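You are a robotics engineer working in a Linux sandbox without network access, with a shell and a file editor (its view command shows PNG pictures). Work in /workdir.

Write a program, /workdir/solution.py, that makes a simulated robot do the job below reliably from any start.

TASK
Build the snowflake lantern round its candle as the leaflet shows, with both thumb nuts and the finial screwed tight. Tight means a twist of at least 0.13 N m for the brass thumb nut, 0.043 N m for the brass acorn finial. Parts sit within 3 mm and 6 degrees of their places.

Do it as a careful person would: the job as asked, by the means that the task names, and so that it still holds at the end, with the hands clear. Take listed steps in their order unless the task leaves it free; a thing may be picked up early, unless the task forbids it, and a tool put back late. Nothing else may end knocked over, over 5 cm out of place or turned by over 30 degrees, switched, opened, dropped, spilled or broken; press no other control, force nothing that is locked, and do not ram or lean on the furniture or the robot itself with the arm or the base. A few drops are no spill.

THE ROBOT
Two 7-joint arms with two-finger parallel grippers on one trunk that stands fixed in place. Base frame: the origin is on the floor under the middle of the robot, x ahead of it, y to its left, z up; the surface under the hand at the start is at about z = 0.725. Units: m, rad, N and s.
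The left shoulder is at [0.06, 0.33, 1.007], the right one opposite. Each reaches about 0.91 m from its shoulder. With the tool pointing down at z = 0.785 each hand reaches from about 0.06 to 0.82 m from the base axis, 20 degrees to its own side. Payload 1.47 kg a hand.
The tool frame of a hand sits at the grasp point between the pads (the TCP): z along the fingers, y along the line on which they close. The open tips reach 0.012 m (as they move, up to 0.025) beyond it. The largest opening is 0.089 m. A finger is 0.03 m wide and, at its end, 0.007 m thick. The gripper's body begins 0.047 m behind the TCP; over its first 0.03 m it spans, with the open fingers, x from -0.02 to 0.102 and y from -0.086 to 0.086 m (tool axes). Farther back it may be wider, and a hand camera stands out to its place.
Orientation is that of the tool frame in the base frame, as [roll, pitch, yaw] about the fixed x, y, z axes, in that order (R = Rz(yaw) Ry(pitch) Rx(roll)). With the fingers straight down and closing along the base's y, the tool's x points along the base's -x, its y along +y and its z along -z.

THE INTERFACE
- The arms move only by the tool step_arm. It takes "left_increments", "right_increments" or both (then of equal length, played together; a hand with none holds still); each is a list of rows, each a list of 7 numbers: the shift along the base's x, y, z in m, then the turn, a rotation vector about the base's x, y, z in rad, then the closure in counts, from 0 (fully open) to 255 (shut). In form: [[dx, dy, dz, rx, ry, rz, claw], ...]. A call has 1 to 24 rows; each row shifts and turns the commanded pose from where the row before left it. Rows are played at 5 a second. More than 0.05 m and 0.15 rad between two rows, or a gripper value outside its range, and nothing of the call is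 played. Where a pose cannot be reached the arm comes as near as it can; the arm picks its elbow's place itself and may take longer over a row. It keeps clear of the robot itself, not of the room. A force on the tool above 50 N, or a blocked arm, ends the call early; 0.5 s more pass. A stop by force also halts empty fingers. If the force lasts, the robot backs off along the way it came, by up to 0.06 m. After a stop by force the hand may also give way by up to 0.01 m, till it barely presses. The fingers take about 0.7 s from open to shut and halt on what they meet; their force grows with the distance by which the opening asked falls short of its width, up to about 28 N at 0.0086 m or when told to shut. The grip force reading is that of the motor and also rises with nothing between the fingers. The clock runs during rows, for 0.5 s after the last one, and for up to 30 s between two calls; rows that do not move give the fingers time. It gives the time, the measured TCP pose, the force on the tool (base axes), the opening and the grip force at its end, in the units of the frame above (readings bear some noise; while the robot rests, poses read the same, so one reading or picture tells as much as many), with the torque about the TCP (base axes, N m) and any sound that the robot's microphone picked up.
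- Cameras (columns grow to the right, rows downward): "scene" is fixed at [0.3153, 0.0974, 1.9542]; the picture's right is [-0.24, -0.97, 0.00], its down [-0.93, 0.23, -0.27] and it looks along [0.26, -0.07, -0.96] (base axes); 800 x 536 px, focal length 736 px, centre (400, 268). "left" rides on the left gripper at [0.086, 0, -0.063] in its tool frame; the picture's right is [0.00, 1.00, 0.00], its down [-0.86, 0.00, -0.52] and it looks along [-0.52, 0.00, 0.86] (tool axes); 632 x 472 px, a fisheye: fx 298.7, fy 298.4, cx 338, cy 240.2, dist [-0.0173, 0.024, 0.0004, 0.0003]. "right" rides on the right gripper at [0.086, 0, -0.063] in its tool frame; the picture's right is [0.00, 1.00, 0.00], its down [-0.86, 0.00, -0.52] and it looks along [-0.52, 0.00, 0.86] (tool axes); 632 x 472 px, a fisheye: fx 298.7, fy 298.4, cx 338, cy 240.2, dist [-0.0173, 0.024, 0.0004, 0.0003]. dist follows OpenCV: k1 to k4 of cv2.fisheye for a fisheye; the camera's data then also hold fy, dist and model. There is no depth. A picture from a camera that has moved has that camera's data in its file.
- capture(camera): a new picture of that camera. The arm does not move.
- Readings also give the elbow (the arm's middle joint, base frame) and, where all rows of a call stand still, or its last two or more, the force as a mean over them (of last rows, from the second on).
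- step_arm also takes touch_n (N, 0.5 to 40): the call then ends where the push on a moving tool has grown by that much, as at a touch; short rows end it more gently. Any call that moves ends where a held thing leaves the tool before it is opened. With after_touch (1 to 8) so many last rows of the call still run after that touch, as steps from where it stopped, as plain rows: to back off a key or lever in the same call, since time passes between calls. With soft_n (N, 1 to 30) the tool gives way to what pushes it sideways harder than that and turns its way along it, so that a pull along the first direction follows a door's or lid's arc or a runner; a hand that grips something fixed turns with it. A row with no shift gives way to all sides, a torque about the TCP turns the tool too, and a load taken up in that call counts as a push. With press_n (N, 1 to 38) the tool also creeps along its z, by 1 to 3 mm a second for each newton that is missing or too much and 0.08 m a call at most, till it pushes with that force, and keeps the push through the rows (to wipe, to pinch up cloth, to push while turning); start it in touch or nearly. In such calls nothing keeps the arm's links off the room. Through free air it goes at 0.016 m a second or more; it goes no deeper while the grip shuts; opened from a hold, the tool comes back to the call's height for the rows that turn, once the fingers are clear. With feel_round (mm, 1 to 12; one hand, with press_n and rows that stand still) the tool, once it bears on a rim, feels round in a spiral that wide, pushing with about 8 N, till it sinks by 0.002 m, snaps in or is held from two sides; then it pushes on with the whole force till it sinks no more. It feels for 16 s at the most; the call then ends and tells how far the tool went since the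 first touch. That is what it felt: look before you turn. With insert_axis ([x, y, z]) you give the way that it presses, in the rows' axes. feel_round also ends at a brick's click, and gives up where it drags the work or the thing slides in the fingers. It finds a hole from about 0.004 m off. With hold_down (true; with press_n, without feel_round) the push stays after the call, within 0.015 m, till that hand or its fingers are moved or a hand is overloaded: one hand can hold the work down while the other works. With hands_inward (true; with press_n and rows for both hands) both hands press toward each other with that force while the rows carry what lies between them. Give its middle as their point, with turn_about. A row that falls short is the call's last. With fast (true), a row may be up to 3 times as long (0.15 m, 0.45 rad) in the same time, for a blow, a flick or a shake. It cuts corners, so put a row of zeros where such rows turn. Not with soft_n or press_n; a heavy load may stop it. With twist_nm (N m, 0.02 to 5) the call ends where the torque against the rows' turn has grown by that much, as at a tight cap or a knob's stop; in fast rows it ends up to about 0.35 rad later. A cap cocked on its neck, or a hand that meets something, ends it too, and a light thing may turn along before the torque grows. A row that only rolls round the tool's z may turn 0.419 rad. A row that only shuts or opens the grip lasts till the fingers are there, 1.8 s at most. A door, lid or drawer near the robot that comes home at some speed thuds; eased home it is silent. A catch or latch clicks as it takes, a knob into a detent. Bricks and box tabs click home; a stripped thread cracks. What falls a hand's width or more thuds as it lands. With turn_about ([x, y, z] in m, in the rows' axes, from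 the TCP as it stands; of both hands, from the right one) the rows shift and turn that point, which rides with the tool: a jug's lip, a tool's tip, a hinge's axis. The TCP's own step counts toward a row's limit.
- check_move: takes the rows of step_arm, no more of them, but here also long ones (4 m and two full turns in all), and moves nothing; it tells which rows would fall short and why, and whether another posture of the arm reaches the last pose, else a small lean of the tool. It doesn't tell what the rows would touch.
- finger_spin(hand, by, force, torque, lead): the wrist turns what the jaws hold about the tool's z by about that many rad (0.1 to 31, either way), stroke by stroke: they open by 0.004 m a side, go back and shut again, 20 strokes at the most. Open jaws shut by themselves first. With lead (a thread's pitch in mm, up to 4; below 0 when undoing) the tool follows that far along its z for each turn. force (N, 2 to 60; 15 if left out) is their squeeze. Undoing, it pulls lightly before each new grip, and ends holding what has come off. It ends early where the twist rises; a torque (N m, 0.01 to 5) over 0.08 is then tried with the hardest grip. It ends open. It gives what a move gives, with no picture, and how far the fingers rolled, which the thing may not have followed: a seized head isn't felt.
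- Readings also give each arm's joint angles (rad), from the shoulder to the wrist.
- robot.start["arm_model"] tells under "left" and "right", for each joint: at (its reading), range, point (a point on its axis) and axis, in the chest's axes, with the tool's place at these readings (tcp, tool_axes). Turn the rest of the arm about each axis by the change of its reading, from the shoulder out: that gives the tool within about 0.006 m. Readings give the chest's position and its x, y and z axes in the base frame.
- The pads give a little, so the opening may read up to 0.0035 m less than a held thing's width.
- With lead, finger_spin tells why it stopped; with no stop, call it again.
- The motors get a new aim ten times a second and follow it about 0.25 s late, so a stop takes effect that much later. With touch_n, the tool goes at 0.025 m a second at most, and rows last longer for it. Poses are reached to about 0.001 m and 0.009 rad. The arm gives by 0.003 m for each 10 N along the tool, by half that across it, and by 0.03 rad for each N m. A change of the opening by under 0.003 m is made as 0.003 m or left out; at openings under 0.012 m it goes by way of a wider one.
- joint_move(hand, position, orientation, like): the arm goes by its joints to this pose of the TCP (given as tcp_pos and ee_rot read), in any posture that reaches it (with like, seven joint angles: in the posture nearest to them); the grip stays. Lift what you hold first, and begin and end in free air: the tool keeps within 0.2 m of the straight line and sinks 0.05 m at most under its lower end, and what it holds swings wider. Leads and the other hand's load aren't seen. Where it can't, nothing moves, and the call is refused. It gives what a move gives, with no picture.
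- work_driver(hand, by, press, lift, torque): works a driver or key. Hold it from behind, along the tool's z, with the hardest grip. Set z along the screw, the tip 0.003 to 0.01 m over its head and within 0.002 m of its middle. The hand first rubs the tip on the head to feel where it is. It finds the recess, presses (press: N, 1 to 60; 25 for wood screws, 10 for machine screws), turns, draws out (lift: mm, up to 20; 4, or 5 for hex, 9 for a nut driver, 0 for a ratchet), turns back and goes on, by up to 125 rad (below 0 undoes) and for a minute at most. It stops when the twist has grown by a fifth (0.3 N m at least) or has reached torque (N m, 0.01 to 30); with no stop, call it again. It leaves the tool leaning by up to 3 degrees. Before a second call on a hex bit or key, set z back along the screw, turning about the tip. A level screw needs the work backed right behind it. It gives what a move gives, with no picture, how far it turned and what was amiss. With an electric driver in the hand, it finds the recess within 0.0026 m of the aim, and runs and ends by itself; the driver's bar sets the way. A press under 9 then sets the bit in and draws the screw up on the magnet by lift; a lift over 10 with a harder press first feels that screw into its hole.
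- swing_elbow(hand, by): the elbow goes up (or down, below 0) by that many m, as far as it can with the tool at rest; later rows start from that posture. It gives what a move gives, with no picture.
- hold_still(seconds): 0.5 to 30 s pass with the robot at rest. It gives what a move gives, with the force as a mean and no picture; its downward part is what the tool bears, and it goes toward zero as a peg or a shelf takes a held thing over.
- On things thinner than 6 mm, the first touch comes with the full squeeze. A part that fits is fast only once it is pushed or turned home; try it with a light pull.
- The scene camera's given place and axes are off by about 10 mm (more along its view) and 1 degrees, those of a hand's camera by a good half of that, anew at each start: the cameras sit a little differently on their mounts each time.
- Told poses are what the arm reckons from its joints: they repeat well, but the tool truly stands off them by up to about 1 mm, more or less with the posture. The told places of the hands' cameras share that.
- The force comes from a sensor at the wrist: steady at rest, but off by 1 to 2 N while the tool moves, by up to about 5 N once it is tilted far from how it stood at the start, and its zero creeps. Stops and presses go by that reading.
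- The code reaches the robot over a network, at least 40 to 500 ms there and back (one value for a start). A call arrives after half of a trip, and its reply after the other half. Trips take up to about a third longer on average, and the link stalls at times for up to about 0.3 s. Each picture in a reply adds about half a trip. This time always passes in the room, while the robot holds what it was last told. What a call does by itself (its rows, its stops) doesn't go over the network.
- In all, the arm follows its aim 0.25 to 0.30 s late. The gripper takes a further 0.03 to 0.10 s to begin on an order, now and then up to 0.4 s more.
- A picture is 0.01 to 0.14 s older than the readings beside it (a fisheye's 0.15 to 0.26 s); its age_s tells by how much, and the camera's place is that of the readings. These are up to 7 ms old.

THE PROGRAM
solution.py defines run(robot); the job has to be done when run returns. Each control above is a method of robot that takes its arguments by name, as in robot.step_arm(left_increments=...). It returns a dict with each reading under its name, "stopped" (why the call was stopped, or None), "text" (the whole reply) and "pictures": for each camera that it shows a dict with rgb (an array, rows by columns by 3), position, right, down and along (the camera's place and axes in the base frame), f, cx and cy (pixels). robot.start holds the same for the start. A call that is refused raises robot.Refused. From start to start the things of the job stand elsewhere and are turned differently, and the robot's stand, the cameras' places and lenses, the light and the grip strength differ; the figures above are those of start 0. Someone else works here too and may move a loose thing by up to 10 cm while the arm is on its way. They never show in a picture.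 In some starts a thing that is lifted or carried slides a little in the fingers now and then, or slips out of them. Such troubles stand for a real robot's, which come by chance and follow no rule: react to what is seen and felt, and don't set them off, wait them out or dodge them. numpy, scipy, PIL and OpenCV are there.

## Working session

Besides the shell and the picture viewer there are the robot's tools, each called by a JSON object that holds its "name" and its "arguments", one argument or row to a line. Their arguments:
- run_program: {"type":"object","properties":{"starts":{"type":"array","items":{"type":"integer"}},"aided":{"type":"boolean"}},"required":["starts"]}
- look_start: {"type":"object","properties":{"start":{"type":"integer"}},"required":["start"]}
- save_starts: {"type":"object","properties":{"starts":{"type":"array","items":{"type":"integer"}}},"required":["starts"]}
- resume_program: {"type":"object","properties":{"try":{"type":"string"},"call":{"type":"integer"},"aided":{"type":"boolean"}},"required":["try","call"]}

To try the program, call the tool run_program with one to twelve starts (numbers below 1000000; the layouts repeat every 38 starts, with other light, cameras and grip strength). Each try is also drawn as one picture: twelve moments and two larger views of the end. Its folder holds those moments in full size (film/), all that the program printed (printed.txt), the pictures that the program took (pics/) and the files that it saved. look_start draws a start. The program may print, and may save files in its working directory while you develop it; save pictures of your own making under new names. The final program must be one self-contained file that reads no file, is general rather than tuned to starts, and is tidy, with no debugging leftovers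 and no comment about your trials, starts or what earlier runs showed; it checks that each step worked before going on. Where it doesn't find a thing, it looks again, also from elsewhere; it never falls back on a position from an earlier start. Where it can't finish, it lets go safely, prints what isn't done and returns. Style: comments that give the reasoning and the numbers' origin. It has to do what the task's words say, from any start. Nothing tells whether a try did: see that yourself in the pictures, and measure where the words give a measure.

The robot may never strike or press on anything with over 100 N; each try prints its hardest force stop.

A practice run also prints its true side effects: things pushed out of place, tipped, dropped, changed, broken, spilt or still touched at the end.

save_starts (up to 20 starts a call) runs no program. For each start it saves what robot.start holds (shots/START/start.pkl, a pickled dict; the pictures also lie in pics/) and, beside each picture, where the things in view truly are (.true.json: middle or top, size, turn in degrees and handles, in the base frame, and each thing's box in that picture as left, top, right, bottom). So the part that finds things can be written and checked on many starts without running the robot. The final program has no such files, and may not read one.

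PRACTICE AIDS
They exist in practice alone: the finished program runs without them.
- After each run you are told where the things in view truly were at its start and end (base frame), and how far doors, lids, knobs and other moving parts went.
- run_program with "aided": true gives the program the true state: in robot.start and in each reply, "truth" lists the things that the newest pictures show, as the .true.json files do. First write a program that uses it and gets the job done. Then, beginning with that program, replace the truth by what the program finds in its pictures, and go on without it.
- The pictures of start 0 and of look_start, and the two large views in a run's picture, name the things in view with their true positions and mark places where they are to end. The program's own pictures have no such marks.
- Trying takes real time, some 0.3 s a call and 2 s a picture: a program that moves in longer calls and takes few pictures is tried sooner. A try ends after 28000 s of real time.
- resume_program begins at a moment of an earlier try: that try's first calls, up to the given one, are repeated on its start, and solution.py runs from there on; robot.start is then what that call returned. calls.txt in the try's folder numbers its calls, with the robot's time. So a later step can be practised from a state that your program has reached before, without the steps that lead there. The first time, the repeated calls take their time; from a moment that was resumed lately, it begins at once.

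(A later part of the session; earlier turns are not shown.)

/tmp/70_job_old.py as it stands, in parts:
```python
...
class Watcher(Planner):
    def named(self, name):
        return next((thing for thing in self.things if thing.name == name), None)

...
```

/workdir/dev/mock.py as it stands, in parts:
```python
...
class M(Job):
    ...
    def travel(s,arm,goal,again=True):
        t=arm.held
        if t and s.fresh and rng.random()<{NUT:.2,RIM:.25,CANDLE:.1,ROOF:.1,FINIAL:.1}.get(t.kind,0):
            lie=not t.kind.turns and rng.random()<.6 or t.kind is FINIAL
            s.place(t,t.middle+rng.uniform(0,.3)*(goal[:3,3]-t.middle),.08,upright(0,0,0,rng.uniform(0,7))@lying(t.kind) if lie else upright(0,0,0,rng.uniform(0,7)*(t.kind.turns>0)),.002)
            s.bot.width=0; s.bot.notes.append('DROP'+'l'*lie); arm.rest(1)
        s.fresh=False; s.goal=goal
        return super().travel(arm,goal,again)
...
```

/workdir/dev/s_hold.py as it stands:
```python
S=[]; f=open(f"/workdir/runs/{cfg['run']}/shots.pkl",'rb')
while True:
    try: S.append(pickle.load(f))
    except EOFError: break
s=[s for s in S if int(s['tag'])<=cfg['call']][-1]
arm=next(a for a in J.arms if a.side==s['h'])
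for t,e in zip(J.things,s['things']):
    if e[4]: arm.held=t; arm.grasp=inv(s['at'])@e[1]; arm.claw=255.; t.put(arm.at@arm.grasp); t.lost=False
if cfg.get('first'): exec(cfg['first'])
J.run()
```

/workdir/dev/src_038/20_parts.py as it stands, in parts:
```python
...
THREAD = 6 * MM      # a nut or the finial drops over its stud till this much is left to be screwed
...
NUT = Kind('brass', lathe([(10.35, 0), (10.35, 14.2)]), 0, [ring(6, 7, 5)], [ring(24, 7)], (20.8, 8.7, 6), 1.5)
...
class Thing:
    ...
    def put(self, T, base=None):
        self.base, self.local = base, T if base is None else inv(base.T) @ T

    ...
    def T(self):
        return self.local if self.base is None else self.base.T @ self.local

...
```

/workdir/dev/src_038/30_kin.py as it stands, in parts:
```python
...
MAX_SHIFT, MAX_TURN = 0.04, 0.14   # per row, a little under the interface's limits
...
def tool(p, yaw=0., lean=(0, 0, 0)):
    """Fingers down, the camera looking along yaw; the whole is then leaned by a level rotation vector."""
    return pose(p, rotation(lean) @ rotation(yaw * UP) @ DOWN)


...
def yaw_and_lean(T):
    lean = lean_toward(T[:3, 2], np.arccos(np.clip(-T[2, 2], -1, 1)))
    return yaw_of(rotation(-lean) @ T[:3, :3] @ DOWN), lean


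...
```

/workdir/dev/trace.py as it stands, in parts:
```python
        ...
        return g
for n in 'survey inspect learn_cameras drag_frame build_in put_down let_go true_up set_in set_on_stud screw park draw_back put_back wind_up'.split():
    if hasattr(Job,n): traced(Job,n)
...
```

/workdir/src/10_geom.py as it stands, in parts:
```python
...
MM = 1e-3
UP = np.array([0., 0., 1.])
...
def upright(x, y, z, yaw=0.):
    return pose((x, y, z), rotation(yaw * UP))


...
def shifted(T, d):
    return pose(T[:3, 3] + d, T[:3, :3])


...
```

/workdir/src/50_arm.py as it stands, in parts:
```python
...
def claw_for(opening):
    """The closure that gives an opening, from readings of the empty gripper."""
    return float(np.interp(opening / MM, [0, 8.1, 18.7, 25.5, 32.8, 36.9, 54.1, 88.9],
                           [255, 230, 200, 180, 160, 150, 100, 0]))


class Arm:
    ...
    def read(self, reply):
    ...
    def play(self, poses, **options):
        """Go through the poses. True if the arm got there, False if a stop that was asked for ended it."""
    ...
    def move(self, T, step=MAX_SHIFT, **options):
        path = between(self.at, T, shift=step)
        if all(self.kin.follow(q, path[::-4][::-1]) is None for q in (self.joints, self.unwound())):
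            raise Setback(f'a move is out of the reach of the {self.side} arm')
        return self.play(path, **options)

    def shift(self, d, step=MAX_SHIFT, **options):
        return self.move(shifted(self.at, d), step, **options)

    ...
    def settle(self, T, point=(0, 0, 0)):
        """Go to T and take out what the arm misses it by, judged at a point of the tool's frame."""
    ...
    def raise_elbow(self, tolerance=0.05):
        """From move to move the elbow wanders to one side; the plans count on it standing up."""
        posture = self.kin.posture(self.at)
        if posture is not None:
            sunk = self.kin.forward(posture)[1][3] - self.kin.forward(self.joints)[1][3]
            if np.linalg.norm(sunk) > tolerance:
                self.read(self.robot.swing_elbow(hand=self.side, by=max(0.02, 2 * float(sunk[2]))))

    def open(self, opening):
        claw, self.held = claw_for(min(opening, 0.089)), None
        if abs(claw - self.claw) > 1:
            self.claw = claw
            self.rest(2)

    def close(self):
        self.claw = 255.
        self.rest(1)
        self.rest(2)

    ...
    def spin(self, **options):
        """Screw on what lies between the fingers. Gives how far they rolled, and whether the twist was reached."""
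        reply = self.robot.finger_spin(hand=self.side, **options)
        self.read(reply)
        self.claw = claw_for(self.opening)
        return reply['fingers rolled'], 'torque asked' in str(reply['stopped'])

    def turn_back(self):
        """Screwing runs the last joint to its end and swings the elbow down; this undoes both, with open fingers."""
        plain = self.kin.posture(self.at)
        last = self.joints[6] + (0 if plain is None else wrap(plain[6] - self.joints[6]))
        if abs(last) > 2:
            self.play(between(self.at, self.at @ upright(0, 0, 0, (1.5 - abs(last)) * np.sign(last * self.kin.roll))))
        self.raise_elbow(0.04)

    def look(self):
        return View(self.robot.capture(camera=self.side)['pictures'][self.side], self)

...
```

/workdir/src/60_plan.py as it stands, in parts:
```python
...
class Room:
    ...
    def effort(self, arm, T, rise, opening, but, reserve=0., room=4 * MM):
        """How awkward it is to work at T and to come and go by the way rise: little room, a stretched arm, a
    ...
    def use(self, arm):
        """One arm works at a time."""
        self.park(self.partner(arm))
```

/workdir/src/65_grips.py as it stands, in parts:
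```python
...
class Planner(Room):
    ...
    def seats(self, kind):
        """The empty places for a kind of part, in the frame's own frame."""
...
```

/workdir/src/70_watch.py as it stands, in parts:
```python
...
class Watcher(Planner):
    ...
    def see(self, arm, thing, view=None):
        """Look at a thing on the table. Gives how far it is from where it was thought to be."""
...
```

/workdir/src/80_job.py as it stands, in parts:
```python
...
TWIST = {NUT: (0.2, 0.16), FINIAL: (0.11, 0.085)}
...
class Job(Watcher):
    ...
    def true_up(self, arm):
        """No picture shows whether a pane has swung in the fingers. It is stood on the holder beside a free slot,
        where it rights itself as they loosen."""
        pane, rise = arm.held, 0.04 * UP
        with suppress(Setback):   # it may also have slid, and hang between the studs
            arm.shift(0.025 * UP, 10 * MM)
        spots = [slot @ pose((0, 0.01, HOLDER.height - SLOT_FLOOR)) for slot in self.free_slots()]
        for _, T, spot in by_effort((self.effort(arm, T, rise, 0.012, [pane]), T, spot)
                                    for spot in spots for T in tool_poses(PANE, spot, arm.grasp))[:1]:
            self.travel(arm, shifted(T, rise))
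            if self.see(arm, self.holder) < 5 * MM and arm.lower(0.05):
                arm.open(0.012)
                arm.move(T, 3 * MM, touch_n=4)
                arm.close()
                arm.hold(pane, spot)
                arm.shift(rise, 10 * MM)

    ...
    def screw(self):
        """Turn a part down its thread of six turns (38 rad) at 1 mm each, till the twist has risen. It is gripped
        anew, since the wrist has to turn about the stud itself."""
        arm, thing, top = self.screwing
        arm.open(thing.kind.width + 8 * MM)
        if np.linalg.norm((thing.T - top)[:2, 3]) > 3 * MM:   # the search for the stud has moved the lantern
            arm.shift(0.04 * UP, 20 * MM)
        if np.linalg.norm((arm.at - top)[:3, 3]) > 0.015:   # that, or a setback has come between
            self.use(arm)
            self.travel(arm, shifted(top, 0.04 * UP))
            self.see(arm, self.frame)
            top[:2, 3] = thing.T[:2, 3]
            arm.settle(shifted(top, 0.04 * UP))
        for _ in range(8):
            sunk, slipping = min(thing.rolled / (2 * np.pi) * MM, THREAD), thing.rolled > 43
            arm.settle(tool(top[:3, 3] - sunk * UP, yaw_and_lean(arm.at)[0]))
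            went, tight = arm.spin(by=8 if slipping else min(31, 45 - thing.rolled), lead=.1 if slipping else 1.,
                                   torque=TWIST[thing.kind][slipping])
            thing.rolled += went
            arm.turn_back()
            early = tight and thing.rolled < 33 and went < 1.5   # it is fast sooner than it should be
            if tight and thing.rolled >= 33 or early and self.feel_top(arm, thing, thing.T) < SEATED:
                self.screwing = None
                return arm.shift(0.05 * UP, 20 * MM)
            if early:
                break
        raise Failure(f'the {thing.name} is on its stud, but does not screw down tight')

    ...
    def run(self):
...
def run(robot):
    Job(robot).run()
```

```bash
cd /workdir && cp -r src dev/src_052 && python - <<'E'
p='src/50_arm.py'; s=open(p).read()
a=s.index("    def turn_back(self):"); b=s.index("    def look(self):")
s=s[:a]+'''    def wind_back(self):
        """Roll the open fingers back till the last joint has a whole stroke (2.9 rad) before it, and raise the elbow.
        Near that joint's end the arm makes the strokes with its shoulder, and wanders off the stud."""
        self.raise_elbow(0.03)
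        angle = -1.5 - self.joints[6] * np.sign(self.kin.roll)
        steps = int(abs(angle) / MAX_TURN) + 1
        self.play([self.at @ upright(0, 0, 0, angle * (k + 1) / steps) for k in range(steps)])

'''+s[b:]
open(p,'w').write(s)
p='src/80_job.py'; s=open(p).read()
a=s.index("        arm, thing, top = self.screwing\n        arm.open("); b=s.index("            early = tight and")
s=s[:a]+'''        arm, thing, top = self.screwing
        astray = np.linalg.norm((thing.T - top)[:2, 3]) > 3 * MM   # the search for the stud has moved the lantern
        for _ in range(10):
            if astray or np.linalg.norm((arm.at - top)[:3, 3]) > 0.015:   # or a setback has come between
                if arm.at[2, 3] < top[2, 3] + 0.015:
                    arm.shift(0.04 * UP, 20 * MM)
                arm.open(thing.kind.width + 8 * MM)
                self.use(arm)
                self.travel(arm, shifted(top, 0.04 * UP))
                self.see(arm, self.frame)
                top[:2, 3] = thing.T[:2, 3]
                arm.settle(shifted(top, 0.04 * UP))
            arm.wind_back()
            sunk, slipping = min(thing.rolled / (2 * np.pi) * MM, THREAD), thing.rolled > 43
            arm.settle(tool(top[:3, 3] - sunk * UP, yaw_and_lean(arm.at)[0]))
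            went, tight = arm.spin(by=8 if slipping else min(15, 45 - thing.rolled), lead=.1 if slipping else 1.,
                                   torque=TWIST[thing.kind][slipping])
            thing.rolled += went
            astray = arm.stopped and not tight or np.linalg.norm((arm.at - top)[:2, 3]) > 4 * MM
'''+s[b:]
s=s.replace("""                arm.open(0.012)
                arm.move(T, 3 * MM, touch_n=4)
                arm.close()
""","""                arm.claw, arm.held = claw_for(0.02), None
                for _ in range(2):   # down at once, before a pane that is held by its very top can topple
                    arm.move(T, 5 * MM, touch_n=4)
                arm.close()
""").replace("self.effort(arm, T, rise, 0.012, [pane])","self.effort(arm, T, rise, 0.02, [pane])")
open(p,'w').write(s)
E
sed -i "s/^for n in 'survey inspect/traced(Arm,'wind_back',lambda a:str(a.joints.round(2).tolist()),False)\nfor n in 'survey inspect/" dev/trace.py
cat > dev/s_screw.py <<'E'
arm=J.arms[1]; arm.claw=claw_for(arm.opening); t=J.named('other nut')
J.named('nut').put(J.frame.T@J.seats(NUT)[0],J.frame) if J.named('nut').base is None else 0
J.screwing=arm,t,tool([0.357,-0.0695,0.9177],yaw_and_lean(arm.at)[0])
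J.screw()
J.run()
E
echo "dict(run='052_start181',call=404,built=['other nut'],script='s_screw.py')" > dev/res.txt
python dev/build.py dev/trace.py dev/resume.py; sed -n '/def screw/,/def build_in/p' src/80_job.py
```

```text
    def screw(self):
        """Turn a part down its thread of six turns (38 rad) at 1 mm each, till the twist has risen. It is gripped
        anew, since the wrist has to turn about the stud itself."""
        arm, thing, top = self.screwing
        astray = np.linalg.norm((thing.T - top)[:2, 3]) > 3 * MM   # the search for the stud has moved the lantern
        for _ in range(10):
            if astray or np.linalg.norm((arm.at - top)[:3, 3]) > 0.015:   # or a setback has come between
                if arm.at[2, 3] < top[2, 3] + 0.015:
                    arm.shift(0.04 * UP, 20 * MM)
                arm.open(thing.kind.width + 8 * MM)
                self.use(arm)
                self.travel(arm, shifted(top, 0.04 * UP))
                self.see(arm, self.frame)
                top[:2, 3] = thing.T[:2, 3]
                arm.settle(shifted(top, 0.04 * UP))
            arm.wind_back()
            sunk, slipping = min(thing.rolled / (2 * np.pi) * MM, THREAD), thing.rolled > 43
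            arm.settle(tool(top[:3, 3] - sunk * UP, yaw_and_lean(arm.at)[0]))
            went, tight = arm.spin(by=8 if slipping else min(15, 45 - thing.rolled), lead=.1 if slipping else 1.,
                                   torque=TWIST[thing.kind][slipping])
            thing.rolled += went
            astray = arm.stopped and not tight or np.linalg.norm((arm.at - top)[:2, 3]) > 4 * MM
            early = tight and thing.rolled < 33 and went < 1.5   # it is fast sooner than it should be
            if tight and thing.rolled >= 33 or early and self.feel_top(arm, thing, thing.T) < SEATED:
                self.screwing = None
                return arm.shift(0.05 * UP, 20 * MM)
            if early:
                break
        raise Failure(f'the {thing.name} is on its stud, but does not screw down tight')

    def build_in(self, thing):
```

{"name": "resume_program", "arguments": {
  "try": "052_start181",
  "call": 404,
  "aided": true
}}

```text
start 181: the program ran to its end; ended at 1512 s after 208 calls; force stops 0; side effects: none; picture: runs/054_start181/film.png
truly, at the start (base frame, m): red lantern frame middle [0.705, -0.123, 0.81], turned 92.0 degrees; cream church candle middle [0.521, -0.053, 0.772], turned 160.0 degrees; snowflake pane middle [0.562, 0.066, 0.793], turned -82.0 degrees; snowflake pane middle [0.61, 0.073, 0.793], turned -82.0 degrees; snowflake pane middle [0.653, 0.079, 0.793], turned -82.0 degrees; snowflake pane middle [0.7, 0.086, 0.793], turned -82.0 degrees; red top rim middle [0.688, -0.454, 0.731], turned 26.0 degrees; green lantern roof middle [0.839, 0.243, 0.761], turned 145.0 degrees; brass thumb nut middle [0.593, -0.247, 0.732], turned -177.0 degrees; brass thumb nut middle [0.492, -0.315, 0.732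], turned -8.0 degrees; brass acorn finial middle [0.68, 0.277, 0.737], turned 30.0 degrees
truly, at the end (base frame, m): red lantern frame middle [0.413, -0.119, 0.81], turned 92.0 degrees; cream church candle middle [0.413, -0.12, 0.785], turned -54.0 degrees; snowflake pane middle [0.412, -0.064, 0.807], turned 2.0 degrees; snowflake pane middle [0.357, -0.122, 0.807], turned -88.0 degrees; snowflake pane middle [0.469, -0.117, 0.807], turned -88.0 degrees; snowflake pane middle [0.415, -0.175, 0.807], turned 2.0 degrees; red top rim middle [0.413, -0.12, 0.877], turned 92.0 degrees; green lantern roof middle [0.413, -0.12, 0.911], turned 2.0 degrees; brass thumb nut middle [0.471, -0.174, 0.89], turned -159.0 degrees; brass thumb nut middle [0.355, -0.065, 0.89], turned -39.0 degrees; brass acorn finial middle [0.413, -0.12, 0.955], turned -39.0 degrees
```

```bash
cd /workdir && grep "SPIN\|wind_back\|PRINT\|swing\|screw\|Trace\|Error" runs/054_start181/log.txt | cut -c1-300; echo "dict(run='052_start187',call=424,until='rim',script='s_hold.py',first='J.true_up(arm)')" > dev/res.txt
```

```text
   0.0 c404  screw
 870.4 c405   = wind_back None [0.47, -0.2, 0.24, 2.39, 0.06, 0.94, -1.47] 
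 922.5 c407   SPIN {'hand': 'right', 'by': 15, 'lead': 1.0, 'torque': 0.2} {'stopped': None, 'time_s': 922.5, 'fingers rolled': 14.992, 'strokes': 6} [0.3552, -0.0707, 0.9148] [-0.04, 0.0, -0.03] [-0.019, -0.257, 0.719, 2.402, 0.194, 0.941, 0.878]
 923.6 c408    swing_elbow {'hand': 'right', 'by': 0.02}
 928.0 c409   = wind_back None [0.3, -0.21, 0.42, 2.41, 0.09, 0.93, -1.41] 
 985.3 c415   SPIN {'hand': 'right', 'by': 15, 'lead': 1.0, 'torque': 0.2} {'stopped': None, 'time_s': 985.3, 'fingers rolled': 14.992, 'strokes': 6} [0.3534, -0.0693, 0.9139] [-0.04, -0.02, -0.03] [-0.084, -0.267, 0.782, 2.4, 0.225, 0.949, 0.92]
 986.4 c416    swing_elbow {'hand': 'right', 'by': 0.02}
 991.0 c417   = wind_back None [0.26, -0.22, 0.45, 2.41, 0.11, 0.93, -1.41] 
1040.2 c423   SPIN {'hand': 'right', 'by': 15, 'lead': 1.0, 'torque': 0.2} {'stopped': 'the twist at the wrist rose to the torque asked for', 'time_s': 1040.2, 'fingers rolled': 8.063, 'strokes': 6} [0.3554, -0.0645, 0.9126] [-0.01, -0.05, -0.03] [-0.052, -0.237, 0.759, 2.386, 0.197, 0.941, 0.555]
1043.7 c425     swing_elbow {'hand': 'right', 'by': 0.02}
1074.5 c445  PRINT Setback: the roof slipped out of the fingers
1106.4 c463   swing_elbow {'hand': 'right', 'by': 0.027810079411883404}
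1135.3 c475     swing_elbow {'hand': 'right', 'by': 0.04170071714382173}
1166.1 c494    swing_elbow {'hand': 'left', 'by': 0.02}
1210.9 c520    swing_elbow {'hand': 'right', 'by': 0.02076882895273746}
1272.3 c553    swing_elbow {'hand': 'left', 'by': 0.02}
1299.8 c565    swing_elbow {'hand': 'right', 'by': 0.06396984397459216}
1336.4 c587   screw
1339.2 c588    = wind_back None [0.35, -0.21, 0.17, 2.22, 0.05, 1.12, -1.48] 
1397.4 c594    SPIN {'hand': 'right', 'by': 15, 'lead': 1.0, 'torque': 0.11} {'stopped': None, 'time_s': 1397.4, 'fingers rolled': 14.992, 'strokes': 6} [0.4121, -0.1197, 0.9713] [0.05, -0.03, -0.02] [-0.288, -0.281, 0.768, 2.234, 0.204, 1.119, 0.831]
1398.9 c595     swing_elbow {'hand': 'right', 'by': 0.02}
1403.5 c596    = wind_back None [0.42, -0.2, 0.12, 2.24, 0.01, 1.1, -1.46] 
1460.2 c602    SPIN {'hand': 'right', 'by': 15, 'lead': 1.0, 'torque': 0.11} {'stopped': None, 'time_s': 1460.2, 'fingers rolled': 14.992, 'strokes': 6} [0.4139, -0.12, 0.9675] [0.07, -0.07, -0.01] [0.194, -0.195, 0.328, 2.238, 0.056, 1.098, 0.935]
1464.9 c603    = wind_back None [0.41, -0.19, 0.12, 2.24, 0.01, 1.09, -1.46] 
1506.6 c609    SPIN {'hand': 'right', 'by': 15, 'lead': 1.0, 'torque': 0.11} {'stopped': 'the twist at the wrist rose to the torque asked for', 'time_s': 1506.6, 'fingers rolled': 7.871, 'strokes': 5} [0.4136, -0.1193, 0.9665] [0.05, -0.03, -0.01] [0.25, -0.194, 0.269, 2.241, 0.065, 1.093, 0.325]
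1511.9 c612   PRINT All parts are in.
```

{"name": "resume_program", "arguments": {
  "try": "052_start187",
  "call": 424,
  "aided": true
}}

```text
start 187: the program ran to its end; ended at 903 s after 111 calls; force stops 0; side effects: none; picture: runs/055_start187/film.png
truly, at the start (base frame, m): red lantern frame middle [0.512, -0.077, 0.81], turned -142.0 degrees; cream church candle middle [0.713, -0.208, 0.772], turned -30.0 degrees; snowflake pane middle [0.619, 0.169, 0.793], turned -108.0 degrees; snowflake pane middle [0.664, 0.154, 0.793], turned -108.0 degrees; snowflake pane middle [0.706, 0.14, 0.793], turned -108.0 degrees; snowflake pane middle [0.751, 0.125, 0.793], turned -108.0 degrees; red top rim middle [0.699, -0.396, 0.731], turned 164.0 degrees; green lantern roof middle [0.772, 0.384, 0.761], turned -88.0 degrees; brass thumb nut middle [0.677, -0.137, 0.732], turned 5.0 degrees; brass thumb nut middle [0.49, -0.266, 0.732], turned -115.0 degrees; brass acorn finial middle [0.619, 0.324, 0.737], turned 38.0 degrees
truly, at the end (base frame, m): red lantern frame middle [0.512, -0.077, 0.81], turned -142.0 degrees; cream church candle middle [0.512, -0.077, 0.785], turned -4.0 degrees; snowflake pane middle [0.644, -0.187, 0.734], turned 132.0 degrees; snowflake pane middle [0.479, -0.033, 0.807], turned -143.0 degrees; snowflake pane middle [0.556, -0.042, 0.807], turned -52.0 degrees; snowflake pane middle [0.468, -0.111, 0.807], turned 128.0 degrees; red top rim middle [0.699, -0.396, 0.731], turned 164.0 degrees; green lantern roof middle [0.772, 0.384, 0.761], turned -88.0 degrees; brass thumb nut middle [0.677, -0.137, 0.732], turned 5.0 degrees; brass thumb nut middle [0.49, -0.266, 0.732], turned -115.0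 degrees; brass acorn finial middle [0.619, 0.324, 0.737], turned 38.0 degrees
```

```bash
cd /workdir && grep -v "park\|   look\|hover" runs/055_start187/log.txt | cut -c1-170 | head -24;  grep "PRINT\|END" runs/055_start187/log.txt | head
```

```text
   0.0 c424  true_up right
 739.0 c429   = see 0.0002 holder <0.6841 0.1470 0.7250 y71.7 t0.0> ttilt 0 err [-0.9, 0.0, 0.0] yaw -0.3 
 742.9 c430    STOP in row 13 (right hand): the force on the tool changed by as mu [0.6059, 0.1684, 0.905] [0.7, 0.9, -0.1] [-0.04, 0.03, 0.02] {}
 742.9 c430   = lower True (0.0500)<0.6059 0.1684 0.9050 y-108.2 t23.0>[ 0.7  0.9 -0.1] foot 0.7844 
 751.1 c435  draw_back
 751.1 c435  build_in pane
 751.1 c435   bring right
 759.0 c439    = see_in_hand None grasp [42.8, 1.0, 113.7] tilt 0.3  ttilt 9 err [21.3, 15.5, 22.8] yaw -0.2 
 759.0 c439    = see 0.0011 frame <0.5077 -0.0809 0.7250 y37.3 t0.0> ttilt 3 err [-1.3, -1.9, -15.0] yaw -0.7 
 759.0 c439   = bring <-0.0000 -0.0560 0.0200 y180.0 t0.0>  
 759.0 c439   set_in right <0.5416 -0.1255 0.7450 y-142.7 t0.0> 0.1500 0.0010
 766.0 c442     STOP in row 14 (right hand): the force on the tool changed by as mu [0.5459, -0.1216, 1.011] [0.8, 0.4, -0.1] [-0.01, 0.08, -0.01] {}
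 766.0 c442    = lower True (0.0340)<0.5459 -0.1216 1.0110 y37.4 t23.3>[ 0.8  0.4 -0.1] foot 0.8896 
 767.6 c444    = see_in_hand None grasp [42.8, 1.0, 113.7] tilt 0.4  ttilt 16 err [27.8, 17.4, 17.7] yaw 0.3 
 772.7 c446     STOP in row 14 (right hand): the force on the tool changed by as mu [0.5449, -0.1226, 1.0114] [0.5, 0.3, -0.3] [-0.03, 0.05, -0.01] {}
 772.7 c446    = lower True (0.0340)<0.5449 -0.1226 1.0114 y37.5 t22.9>[ 0.5  0.3 -0.3] foot 0.8900 
 774.3 c448    = see_in_hand None grasp [42.8, 1.0, 113.7] tilt 0.2  ttilt 15 err [27.1, 17.9, 18.6] yaw 0.3 
 779.4 c450     STOP in row 13 (right hand): the force on the tool changed by as mu [0.5462, -0.1214, 1.0111] [0.5, 0.3, -0.6] [-0.03, 0.07, -0.01] {}
 779.4 c450    = lower True (0.0340)<0.5462 -0.1214 1.0111 y37.5 t23.0>[ 0.5  0.3 -0.6] foot 0.8897 
 781.0 c452    = see_in_hand None grasp [42.8, 1.0, 113.7] tilt 0.2  ttilt 15 err [27.2, 17.3, 19.0] yaw 0.3 
 791.1 c458     STOP in row 13 (right hand): the force on the tool changed by as mu [0.5447, -0.122, 1.0117] [0.6, 0.5, -0.4] [-0.03, 0.06, 0.0] {}
 791.1 c458    = lower True (0.0340)<0.5447 -0.1220 1.0117 y37.5 t23.5>[ 0.6  0.5 -0.4] foot 0.8903 
 792.5 c460    = see_in_hand None grasp [42.8, 1.0, 113.7] tilt 0.5  ttilt 16 err [27.3, 17.7, 18.7] yaw 0.3 
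 803.8 c467     STOP in row 13 (right hand): the force on the tool changed by as mu [0.5468, -0.1214, 1.0114] [0.8, 0.6, -0.8] [-0.03, 0.05, 0.0] {}
 879.9 c522  PRINT Setback: the pane slipped out of the fingers
 897.0 c532  PRINT Not done: a pane has fallen over, and is too wide to be picked up flat
 902.8 c535   PRINT Not built in: pane, rim, nut, other nut, roof, finial
 902.8 c535  END
```

```bash
cd /workdir && ls && wc -l src/*.py && diff -r src dev/src_052 | head -200
```

```text
dev
pics
runs
shots
solution.py
src
start0
view
   159 src/10_geom.py
   151 src/20_parts.py
   105 src/30_kin.py
   216 src/40_vision.py
   213 src/45_find.py
   157 src/50_arm.py
   185 src/60_plan.py
   342 src/65_grips.py
   170 src/70_watch.py
   406 src/80_job.py
  2104 total
diff -r src/50_arm.py dev/src_052/50_arm.py
142,148c142,148
<     def wind_back(self):
<         """Roll the open fingers back till the last joint has a whole stroke (2.9 rad) before it, and raise the elbow.
<         Near that joint's end the arm makes the strokes with its shoulder, and wanders off the stud."""
<         self.raise_elbow(0.03)
<         angle = -1.5 - self.joints[6] * np.sign(self.kin.roll)
<         steps = int(abs(angle) / MAX_TURN) + 1
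<         self.play([self.at @ upright(0, 0, 0, angle * (k + 1) / steps) for k in range(steps)])
---
>     def turn_back(self):
>         """Screwing runs the last joint to its end and swings the elbow down; this undoes both, with open fingers."""
>         plain = self.kin.posture(self.at)
>         last = self.joints[6] + (0 if plain is None else wrap(plain[6] - self.joints[6]))
>         if abs(last) > 2:
>             self.play(between(self.at, self.at @ upright(0, 0, 0, (1.5 - abs(last)) * np.sign(last * self.kin.roll))))
>         self.raise_elbow(0.04)
diff -r src/80_job.py dev/src_052/80_job.py
178c178
<         for _, T, spot in by_effort((self.effort(arm, T, rise, 0.02, [pane]), T, spot)
---
>         for _, T, spot in by_effort((self.effort(arm, T, rise, 0.012, [pane]), T, spot)
182,184c182,183
<                 arm.claw, arm.held = claw_for(0.02), None
<                 for _ in range(2):   # down at once, before a pane that is held by its very top can topple
<                     arm.move(T, 5 * MM, touch_n=4)
---
>                 arm.open(0.012)
>                 arm.move(T, 3 * MM, touch_n=4)
254,265c253,262
<         astray = np.linalg.norm((thing.T - top)[:2, 3]) > 3 * MM   # the search for the stud has moved the lantern
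<         for _ in range(10):
<             if astray or np.linalg.norm((arm.at - top)[:3, 3]) > 0.015:   # or a setback has come between
<                 if arm.at[2, 3] < top[2, 3] + 0.015:
<                     arm.shift(0.04 * UP, 20 * MM)
<                 arm.open(thing.kind.width + 8 * MM)
<                 self.use(arm)
<                 self.travel(arm, shifted(top, 0.04 * UP))
<                 self.see(arm, self.frame)
<                 top[:2, 3] = thing.T[:2, 3]
<                 arm.settle(shifted(top, 0.04 * UP))
<             arm.wind_back()
---
>         arm.open(thing.kind.width + 8 * MM)
>         if np.linalg.norm((thing.T - top)[:2, 3]) > 3 * MM:   # the search for the stud has moved the lantern
>             arm.shift(0.04 * UP, 20 * MM)
>         if np.linalg.norm((arm.at - top)[:3, 3]) > 0.015:   # that, or a setback has come between
>             self.use(arm)
>             self.travel(arm, shifted(top, 0.04 * UP))
>             self.see(arm, self.frame)
>             top[:2, 3] = thing.T[:2, 3]
>             arm.settle(shifted(top, 0.04 * UP))
>         for _ in range(8):
268c265
<             went, tight = arm.spin(by=8 if slipping else min(15, 45 - thing.rolled), lead=.1 if slipping else 1.,
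---
>             went, tight = arm.spin(by=8 if slipping else min(31, 45 - thing.rolled), lead=.1 if slipping else 1.,
271c268
<             astray = arm.stopped and not tight or np.linalg.norm((arm.at - top)[:2, 3]) > 4 * MM
---
>             arm.turn_back()
```

```bash
cd /workdir && cat src/80_job.py
```

```text
# ---------------------------------------------------------------- the job

# Twists to screw to: 1.5 and 2.5 times what counts as tight, since the wrist's reading scatters by 0.02 N m;
# and what is enough where the pads slip before that.
TWIST = {NUT: (0.2, 0.16), FINIAL: (0.11, 0.085)}
# Where a part that misses its seat comes to rest, over that seat, and by how much it may miss, in mm.
LEDGE = {CANDLE: (7, 1.5), PANE: (150, 1), RIM: (24, 1.2), ROOF: (8.1, 1.4)}
SEATED = 2.5 * MM   # a part that stands less high than this over its seat is in it
PATIENCE = 12       # setbacks with one part before the job is given up
# The spots at which a part is tried, in steps of what it may miss by: round its seat, or along it.
ABOUT = [r * heading(2 * np.pi * k / n) for r, n in ((0, 2), (1, 6), (2, 10)) for k in range(n)]
ALONG = [k * heading(way) for k in range(12) for way in (0, np.pi)][1:]


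class Job(Watcher):
    def __init__(self, robot):
        super().__init__(robot)
        self.troubles = Setback, robot.Refused, ValueError   # the last where a picture leaves a fit unsolvable
        self.prepared = False
        self.screwing = None   # the arm, the part and the tool's pose at the top of its thread, till that is tight

    def take(self, arm, thing, grip):
        """Take a thing by a planned grip. False if a look shows that the plan no longer fits."""
        target, hold = thing.base or thing, inv(thing.T) @ grip   # a pane is found by its holder
        out, failed, askew = way_out(thing, grip), thing.failed_grips, thing.askew
        thing.failed_grips = failed + [grip]   # so it stays if a setback ends this call
        self.use(arm)
        arm.open(opening_for(thing, grip))
        # The first look is from higher up, where there is room for it, since the thing may have been moved.
        first = self.raised(arm, shifted(grip, out), grip[2, 3] + out[2] + 0.03)
        roomy = self.effort(arm, first, 0 * UP, arm.opening, [thing]) < np.inf
        self.travel(arm, first if roomy else shifted(grip, out))
        for near in (False, True):
            if near:
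                self.mind_arm(arm, thing.T @ hold)
                arm.move(shifted(thing.T @ hold, out), 20 * MM)
            if self.see(arm, target) > 0.015:
                thing.failed_grips = failed
                return False
        grip = thing.T @ hold
        arm.settle(shifted(grip, out))
        if not arm.move(grip, 5 * MM, touch_n=4) and np.linalg.norm((arm.at - grip)[:3, 3]) > 2.5 * MM:
            target.lost = True
            raise Setback(f'the fingers met something on their way to the {thing.name}')
        arm.close()
        least = min(thing.kind.width, thing.kind.height) if skewed(thing, grip) else thing.kind.width
        spare = min(4 * MM, least / 2)
        if not least - spare < arm.opening < width_for(thing, grip) + spare:
            target.lost = True
            raise Setback(f'the fingers did not close on the {thing.name} as they should')
        arm.hold(thing, arm.at @ gripped(thing, arm.at))
        thing.failed_grips, thing.fell = [], False
        if thing.kind is not FRAME:
            arm.shift(out, 10 * MM)
            if askew:
                self.back_away(arm)
        return True

    def let_go(self, arm, out):
        arm.open(arm.opening + 0.014)
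        arm.shift(out, 20 * MM)

    def put_down(self, arm, put):
        """Set the held thing on the table, with the tool as in put."""
        thing, out = arm.held, -HOVER * put[:3, 2]
        self.travel(arm, shifted(put, out))
        view = arm.look()
        self.see_in_hand(arm, view)
        self.notice(view)
        T = put @ arm.grasp
        if self.gap(apply(T, thing.kind.skin), [thing]).min() < 0.01:
            raise Setback(f'the spot for the {thing.name} is no longer free')
        self.mind_arm(arm, put)
        over = np.r_[apply(T, thing.kind.shape.points), apply(put, hand_skin(thing.kind.width))][:, 2].min() - TABLE
        if arm.move(shifted(put, (7 * MM - over) * UP), 5 * MM, touch_n=4):
            arm.lower(0.016)
        if not arm.stopped:
            raise Setback(f'the {thing.name} did not come to rest on the table')
        swung = apply(thing.T, thing.kind.shape.points)[:, 2].min() > TABLE + 0.012   # it touches far too soon
        arm.open(arm.opening + 0.014)
        thing.put(resting(thing.kind, thing.T))
        arm.shift(out, 20 * MM)
        if swung:
            thing.lost = thing.fell = True
            raise Setback(f'the {thing.name} had swung round in the fingers')

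    def drag_frame(self):
        """Where the job can't be done as things stand, draw the frame nearer by one of its posts."""
        for _ in range(8):
            way = None if self.rehearse() else self.plan_drag()
            if not way:
                return
            arm, grip, shift, blockers, swept = way
            if blockers:
                arm, grip, put = self.put_aside(blockers[0], swept)
                if self.take(arm, blockers[0], grip):
                    self.put_down(arm, put)
            elif self.take(arm, self.frame, grip):
                arm.shift(2 * MM * UP)   # this takes most of its weight off the table
                if not arm.shift(shift, 5 * MM, touch_n=12):
                    raise Setback('the frame caught on something')
                arm.lower(5 * MM)
                self.let_go(arm, 0.08 * UP)
                self.frame.put(upright(*self.frame.T[:2, 3], TABLE, yaw_of(self.frame.T)))

    def fetch(self, thing):
        """Gives the arm that holds a thing so that it can go to its seat."""
        for _ in range(8):
            if thing not in self.others():
                raise Setback(f'the {thing.name} has not been found')
            way = self.plan(thing) or self.inspect(thing.base or thing) and self.plan(thing)
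            if not way:
                (thing.base or thing).lost, thing.failed_grips = True, []
                for arm in self.arms:
                    arm.barred = []
                raise Setback(f'no way to bring the {thing.name} to its place')
            arm, grip, put = way
            if self.take(arm, thing, grip):
                if put is None:
                    return arm
                self.put_down(arm, put)
        raise Setback(f'the {thing.name} could not be taken')

    def bring(self, arm):
        """Carry the held part over a seat, till a look shows the lantern where it was thought to be. Gives the seat."""
        thing = arm.held
        self.use(arm)
        for _ in range(4):
            ways = self.seatings(arm, thing, arm.grasp, reach=3 * MM)   # things may stand farther off than planned
            if not ways:
                break
            _, T, seat = ways[0]
            T = shifted(T, self.headroom(thing.kind, seat) * UP)
            if thing.kind is RIM:   # it would hide the frame, so that is looked at from a step aside
                aside = 0.13 * unit((T @ arm.grasp - T)[:3, 3] * [1, 1, 0])
                self.travel(arm, self.raised(arm, shifted(T, aside), 0.98))
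            else:
                self.travel(arm, T)
            if self.see_lantern(arm) < 8 * MM:
                if thing.kind is RIM:
                    self.travel(arm, T)
                    self.see_in_hand(arm, arm.look())
                return self.seats(FINIAL)[0] if thing.kind is FINIAL else seat
        raise Setback(f'the {thing.name} could not be brought over its seat')

    def hover(self, arm, place, height):
        """Hold the part's foot exactly over a pose. False if it meets something on the way."""
        T = max(tool_poses(arm.held.kind, place, arm.grasp), key=lambda T: np.trace(T[:3, :3] @ arm.at[:3, :3].T))
        if not arm.held.kind.turns and tilt_of(T) < .035:   # a tilt of under 2 degrees does no harm
            T = tool(T[:3, 3], yaw_and_lean(T)[0])
            T = shifted(T, (place - T @ arm.grasp)[:3, 3])
        T = shifted(T, height * UP)
        if np.linalg.norm((T - arm.at)[:3, 3]) > 3 * MM and not arm.move(T, 5 * MM, touch_n=4):
            return False
        arm.settle(T, arm.grasp[:3, 3])
        return True

    def feel_top(self, arm, thing, place):
        """Let go of a part and touch it with shut fingers. Gives how much higher its top is than it should be."""
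        def excess():
            tips = apply(arm.at, [(x, 0, finger_reach(0.)) for x in (-0.014, 0.014)])
            return tips[:, 2].min() - place[2, 3] - thing.kind.height

        self.let_go(arm, (0.02 - excess()) * UP)
        arm.close()
        arm.lower(excess() + 4 * MM)
        found = excess()
        arm.shift(0.015 * UP, 10 * MM)
        return found

    def true_up(self, arm):
        """No picture shows whether a pane has swung in the fingers. It is stood on the holder beside a free slot,
        where it rights itself as they loosen."""
        pane, rise = arm.held, 0.04 * UP
        with suppress(Setback):   # it may also have slid, and hang between the studs
            arm.shift(0.025 * UP, 10 * MM)
        spots = [slot @ pose((0, 0.01, HOLDER.height - SLOT_FLOOR)) for slot in self.free_slots()]
        for _, T, spot in by_effort((self.effort(arm, T, rise, 0.02, [pane]), T, spot)
                                    for spot in spots for T in tool_poses(PANE, spot, arm.grasp))[:1]:
            self.travel(arm, shifted(T, rise))
            if self.see(arm, self.holder) < 5 * MM and arm.lower(0.05):
                arm.claw, arm.held = claw_for(0.02), None
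                for _ in range(2):   # down at once, before a pane that is held by its very top can topple
                    arm.move(T, 5 * MM, touch_n=4)
                arm.close()
                arm.hold(pane, spot)
                arm.shift(rise, 10 * MM)

    def set_in(self, arm, place, ledge, step):
        """Lower the candle, a pane, the rim or the roof into its place. Only a part that has found its recess, grooves,
        studs or window gets down to the seat's height; one that lands higher is tried a little to the side."""
        thing, clear = arm.held, ledge + 5 * MM
        # A pane's grooves are wide; it is its length that only just fits.
        for offset in ALONG if thing.kind is PANE else ABOUT:
            if self.hover(arm, place @ pose(step * offset), clear):
                # Slowly past the ledge (for a pane the studs' tops, then the posts'), faster on, slowly at the end.
                if not arm.lower(clear - ledge + (29 if thing.kind is PANE else 4) * MM):
                    way = (thing.T - place)[2, 3] - 4 * MM
                    if way < 4 * MM or not arm.lower(way, 4 * MM, 8):
                        arm.lower(9 * MM)
            height = (thing.T - place)[2, 3]
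            if abs(height) < (ledge / 2 if thing.kind is CANDLE else SEATED):   # half way into its cup is enough
                return
            if thing.kind is PANE and height < min(0.025, ledge / 2):   # it may be down, having slid in the fingers
                hold = inv(shifted(place, height * UP)) @ arm.at
                height = self.feel_top(arm, thing, place)
                if height < SEATED:
                    return
                arm.open(opening_for(thing, arm.at))
                arm.move(shifted(place, height * UP) @ hold, 5 * MM, touch_n=4)
                arm.close()
                arm.hold(thing, shifted(place, height * UP))
            clear = max(clear, height + 4 * MM)
            arm.shift((clear - height) * UP, 5 * MM)
            self.see_in_hand(arm, arm.look())
        if thing.kind is PANE:
            self.true_up(arm)
        raise Setback(f'the {thing.name} does not go into its seat')

    def set_on_stud(self, arm, seat):
        """A nut or the finial has found its stud when it has dropped to the start of the thread, or when a light pull
        lifts more than the part itself. A nut that is upside down takes no hold, and slides on to the rim."""
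        def height():
            return (thing.T - self.frame.T @ seat)[2, 3]

        thing, slid = arm.held, 0
        # A plain push lets the hole's chamfer do its work. For a nut the robot then feels round; that would tip the
        # loose roof, so the finial is tried at one spot after another.
        offsets, searches = (np.zeros((5, 3)), [{}, {'feel_round': 3}]) if thing.kind is NUT else (ABOUT, [{}])
        for offset in offsets:
            if self.hover(arm, self.frame.T @ seat @ pose(1.6 * MM * offset), 15 * MM):   # studs are 11 or 12 mm high
                weight = arm.weigh()
                touched = arm.lower(15 * MM)
                for search in searches:
                    if height() > THREAD + SEATED:
                        arm.rest(8, press_n=5, **search)
                if touched and abs(height() - THREAD) < SEATED:
                    return
                slid += height() < SEATED
                arm.shift(4 * MM * UP, 2 * MM, touch_n=4)
                if arm.weigh() > weight + 1 and arm.lower(9 * MM):   # the roof alone weighs 2 N
                    return
            arm.shift(max(15 * MM - height(), 0) * UP, 5 * MM)
            if thing.kind is NUT and slid == 2:
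                arm.hold(thing, turned_over(NUT, thing.T))
                raise Setback(f'the {thing.name} is upside down')
            self.see_lantern(arm)
        raise Setback(f'the {thing.name} does not find its stud')

    def screw(self):
        """Turn a part down its thread of six turns (38 rad) at 1 mm each, till the twist has risen. It is gripped
        anew, since the wrist has to turn about the stud itself."""
        arm, thing, top = self.screwing
        astray = np.linalg.norm((thing.T - top)[:2, 3]) > 3 * MM   # the search for the stud has moved the lantern
        for _ in range(10):
            if astray or np.linalg.norm((arm.at - top)[:3, 3]) > 0.015:   # or a setback has come between
                if arm.at[2, 3] < top[2, 3] + 0.015:
                    arm.shift(0.04 * UP, 20 * MM)
                arm.open(thing.kind.width + 8 * MM)
                self.use(arm)
                self.travel(arm, shifted(top, 0.04 * UP))
                self.see(arm, self.frame)
                top[:2, 3] = thing.T[:2, 3]
                arm.settle(shifted(top, 0.04 * UP))
            arm.wind_back()
            sunk, slipping = min(thing.rolled / (2 * np.pi) * MM, THREAD), thing.rolled > 43
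            arm.settle(tool(top[:3, 3] - sunk * UP, yaw_and_lean(arm.at)[0]))
            went, tight = arm.spin(by=8 if slipping else min(15, 45 - thing.rolled), lead=.1 if slipping else 1.,
                                   torque=TWIST[thing.kind][slipping])
            thing.rolled += went
            astray = arm.stopped and not tight or np.linalg.norm((arm.at - top)[:2, 3]) > 4 * MM
            early = tight and thing.rolled < 33 and went < 1.5   # it is fast sooner than it should be
            if tight and thing.rolled >= 33 or early and self.feel_top(arm, thing, thing.T) < SEATED:
                self.screwing = None
                return arm.shift(0.05 * UP, 20 * MM)
            if early:
                break
        raise Failure(f'the {thing.name} is on its stud, but does not screw down tight')

    def build_in(self, thing):
        arm = next((arm for arm in self.arms if arm.held is thing), None) or self.fetch(thing)
        seat = self.bring(arm)
        if thing.kind in TWIST:
            self.set_on_stud(arm, seat)
            # To screw it, the finger tips go down the part to 3.5 mm over its foot.
            height = (self.frame.T @ seat)[2, 3] + THREAD + 3.5 * MM + finger_reach(thing.kind.width)
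            self.screwing = arm, thing, tool([*apply(thing.T, 4 * MM * UP)[:2], height], yaw_and_lean(arm.at)[0])
        else:
            self.set_in(arm, self.frame.T @ seat, *np.array(LEDGE[thing.kind]) * MM)
        if arm.held:
            arm.open(arm.opening + (8 * MM if self.screwing else 0.014))
        thing.put(self.frame.T @ seat, self.frame)
        if thing.kind is RIM:
            self.frame.kind = CAGE
        if self.screwing:
            self.screw()
        else:
            arm.shift((0.1 if thing.kind is CANDLE else 0.05) * UP, 20 * MM)

    def free_slots(self):
        return [self.holder.T @ pose((0, y, SLOT_FLOOR)) for y in SLOTS
                if all(abs(pane.local[1, 3] - y) > 0.01 for pane in self.things if pane.base is self.holder)]

    def put_back(self, arm):
        """Empty the hand: a pane goes into a free slot of the holder, anything else to a free spot."""
        thing, kind = arm.held, arm.held.kind
        self.use(arm)
        if kind is PANE:
            ledge = HOLDER.height - SLOT_FLOOR
            for _, T, slot in by_effort((self.effort(arm, T, 2 * ledge * UP, kind.width, [thing]), T, slot)
                                        for slot in self.free_slots() for T in tool_poses(kind, slot, arm.grasp)):
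                self.travel(arm, shifted(T, 2 * ledge * UP))
                self.set_in(arm, slot, ledge, 1 * MM)
                self.let_go(arm, HOVER * UP)
                return thing.put(slot, self.holder)
        else:
            way = setting(thing, arm.grasp, True) or setting(thing, arm.grasp, False)
            for spot in self.free_spots(thing) if way else []:
                for put in self.puttings(arm, thing, way[1], spot):
                    return self.put_down(arm, put)
        raise Setback(f'there is no place to put the {thing.name} down')

    def feel_for(self, pane):
        """A pane is too clear to be looked for. But one that slips out over its slot or its seat falls into that.
        In a seat its top is felt; in a slot it may lean, and the next grip will tell."""
        arm = min(self.arms, key=lambda arm: np.linalg.norm(arm.at[:3, 3] - pane.middle))
        places = [(slot, self.holder) for slot in self.free_slots()]
        for place, base in places + [(self.frame.T @ seat, self.frame) for seat in self.seats(PANE)]:
            if np.linalg.norm((place - pane.T)[:2, 3]) < 0.02:
                place = nearest_turn(PANE, place, pane.T)
                if base is self.frame:
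                    self.travel(arm, shifted(place @ inv(arm.grasp), 0.05 * UP))
                if base is self.holder or abs(self.feel_top(arm, pane, place)) < SEATED:
                    pane.lost = pane.fell = False
                    return pane.put(place, base)
        raise Failure('a pane has fallen over, and is too wide to be picked up flat')

    def draw_back(self):
        """Bring both hands into free air, wherever a setback has left them."""
        for arm in self.arms:
            if arm.held is self.frame:
                arm.lower(5 * MM)
                arm.held, self.frame.lost = None, True
            if not arm.held and arm.claw == 255:
                arm.open(arm.opening + 0.014)
            self.back_away(arm)

    def work(self):
        """The job, from the start or from where a setback has left it."""
        self.draw_back()
        for thing in self.things:
            if thing.kind is PANE and thing.fell:
                self.feel_for(thing)
        if any(thing.lost for thing in self.loose()):
            self.survey()
        for arm in self.arms:   # a part is taken anew, but a pane is kept: its slot is harder to hit than its seat
            if arm.held and not (arm.held.kind is PANE and self.seatings(arm, arm.held, arm.grasp, reach=3 * MM)):
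                self.put_back(arm)
        if self.frame.lost:
            raise Setback('the frame has not been found')
        if not self.prepared:
            self.drag_frame()
            self.learn_cameras()
            self.prepared = True
        if self.screwing:
            self.screw()
        while thing := self.arms[0].held or self.arms[1].held or self.next_part():
            self.build_in(thing)

    def wind_up(self):
        """Leave the hands empty and clear of the work, and tell what is not done."""
        for arm in 3 * self.arms:
            with suppress(*self.troubles):
                self.draw_back()
                if arm.held:
                    self.put_back(arm)
        for arm in self.arms:
            with suppress(*self.troubles):
                if arm.held:   # for want of a better place, it is set on whatever is below
                    arm.lower(arm.at[2, 3] - TABLE, 5 * MM, 5)
                    self.let_go(arm, HOVER * UP)
            with suppress(*self.troubles):
                self.park(arm)
        left = [thing.name for kind in ORDER for thing in self.things
                if thing.kind is kind and thing not in self.built()]
        if self.screwing:
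            print('Not screwed tight:', self.screwing[1].name)
        print('Not built in: ' + ', '.join(left) if left else 'All parts are in.')

    def run(self):
        setbacks = Counter()
        while setbacks[len(self.built())] < PATIENCE:
            try:
                self.work()
                break
            except self.troubles as trouble:
                print('Setback:', trouble)
                setbacks[len(self.built())] += 1
            except Failure as trouble:
                print('Not done:', trouble)
                break
        self.wind_up()


def run(robot):
    Job(robot).run()
```

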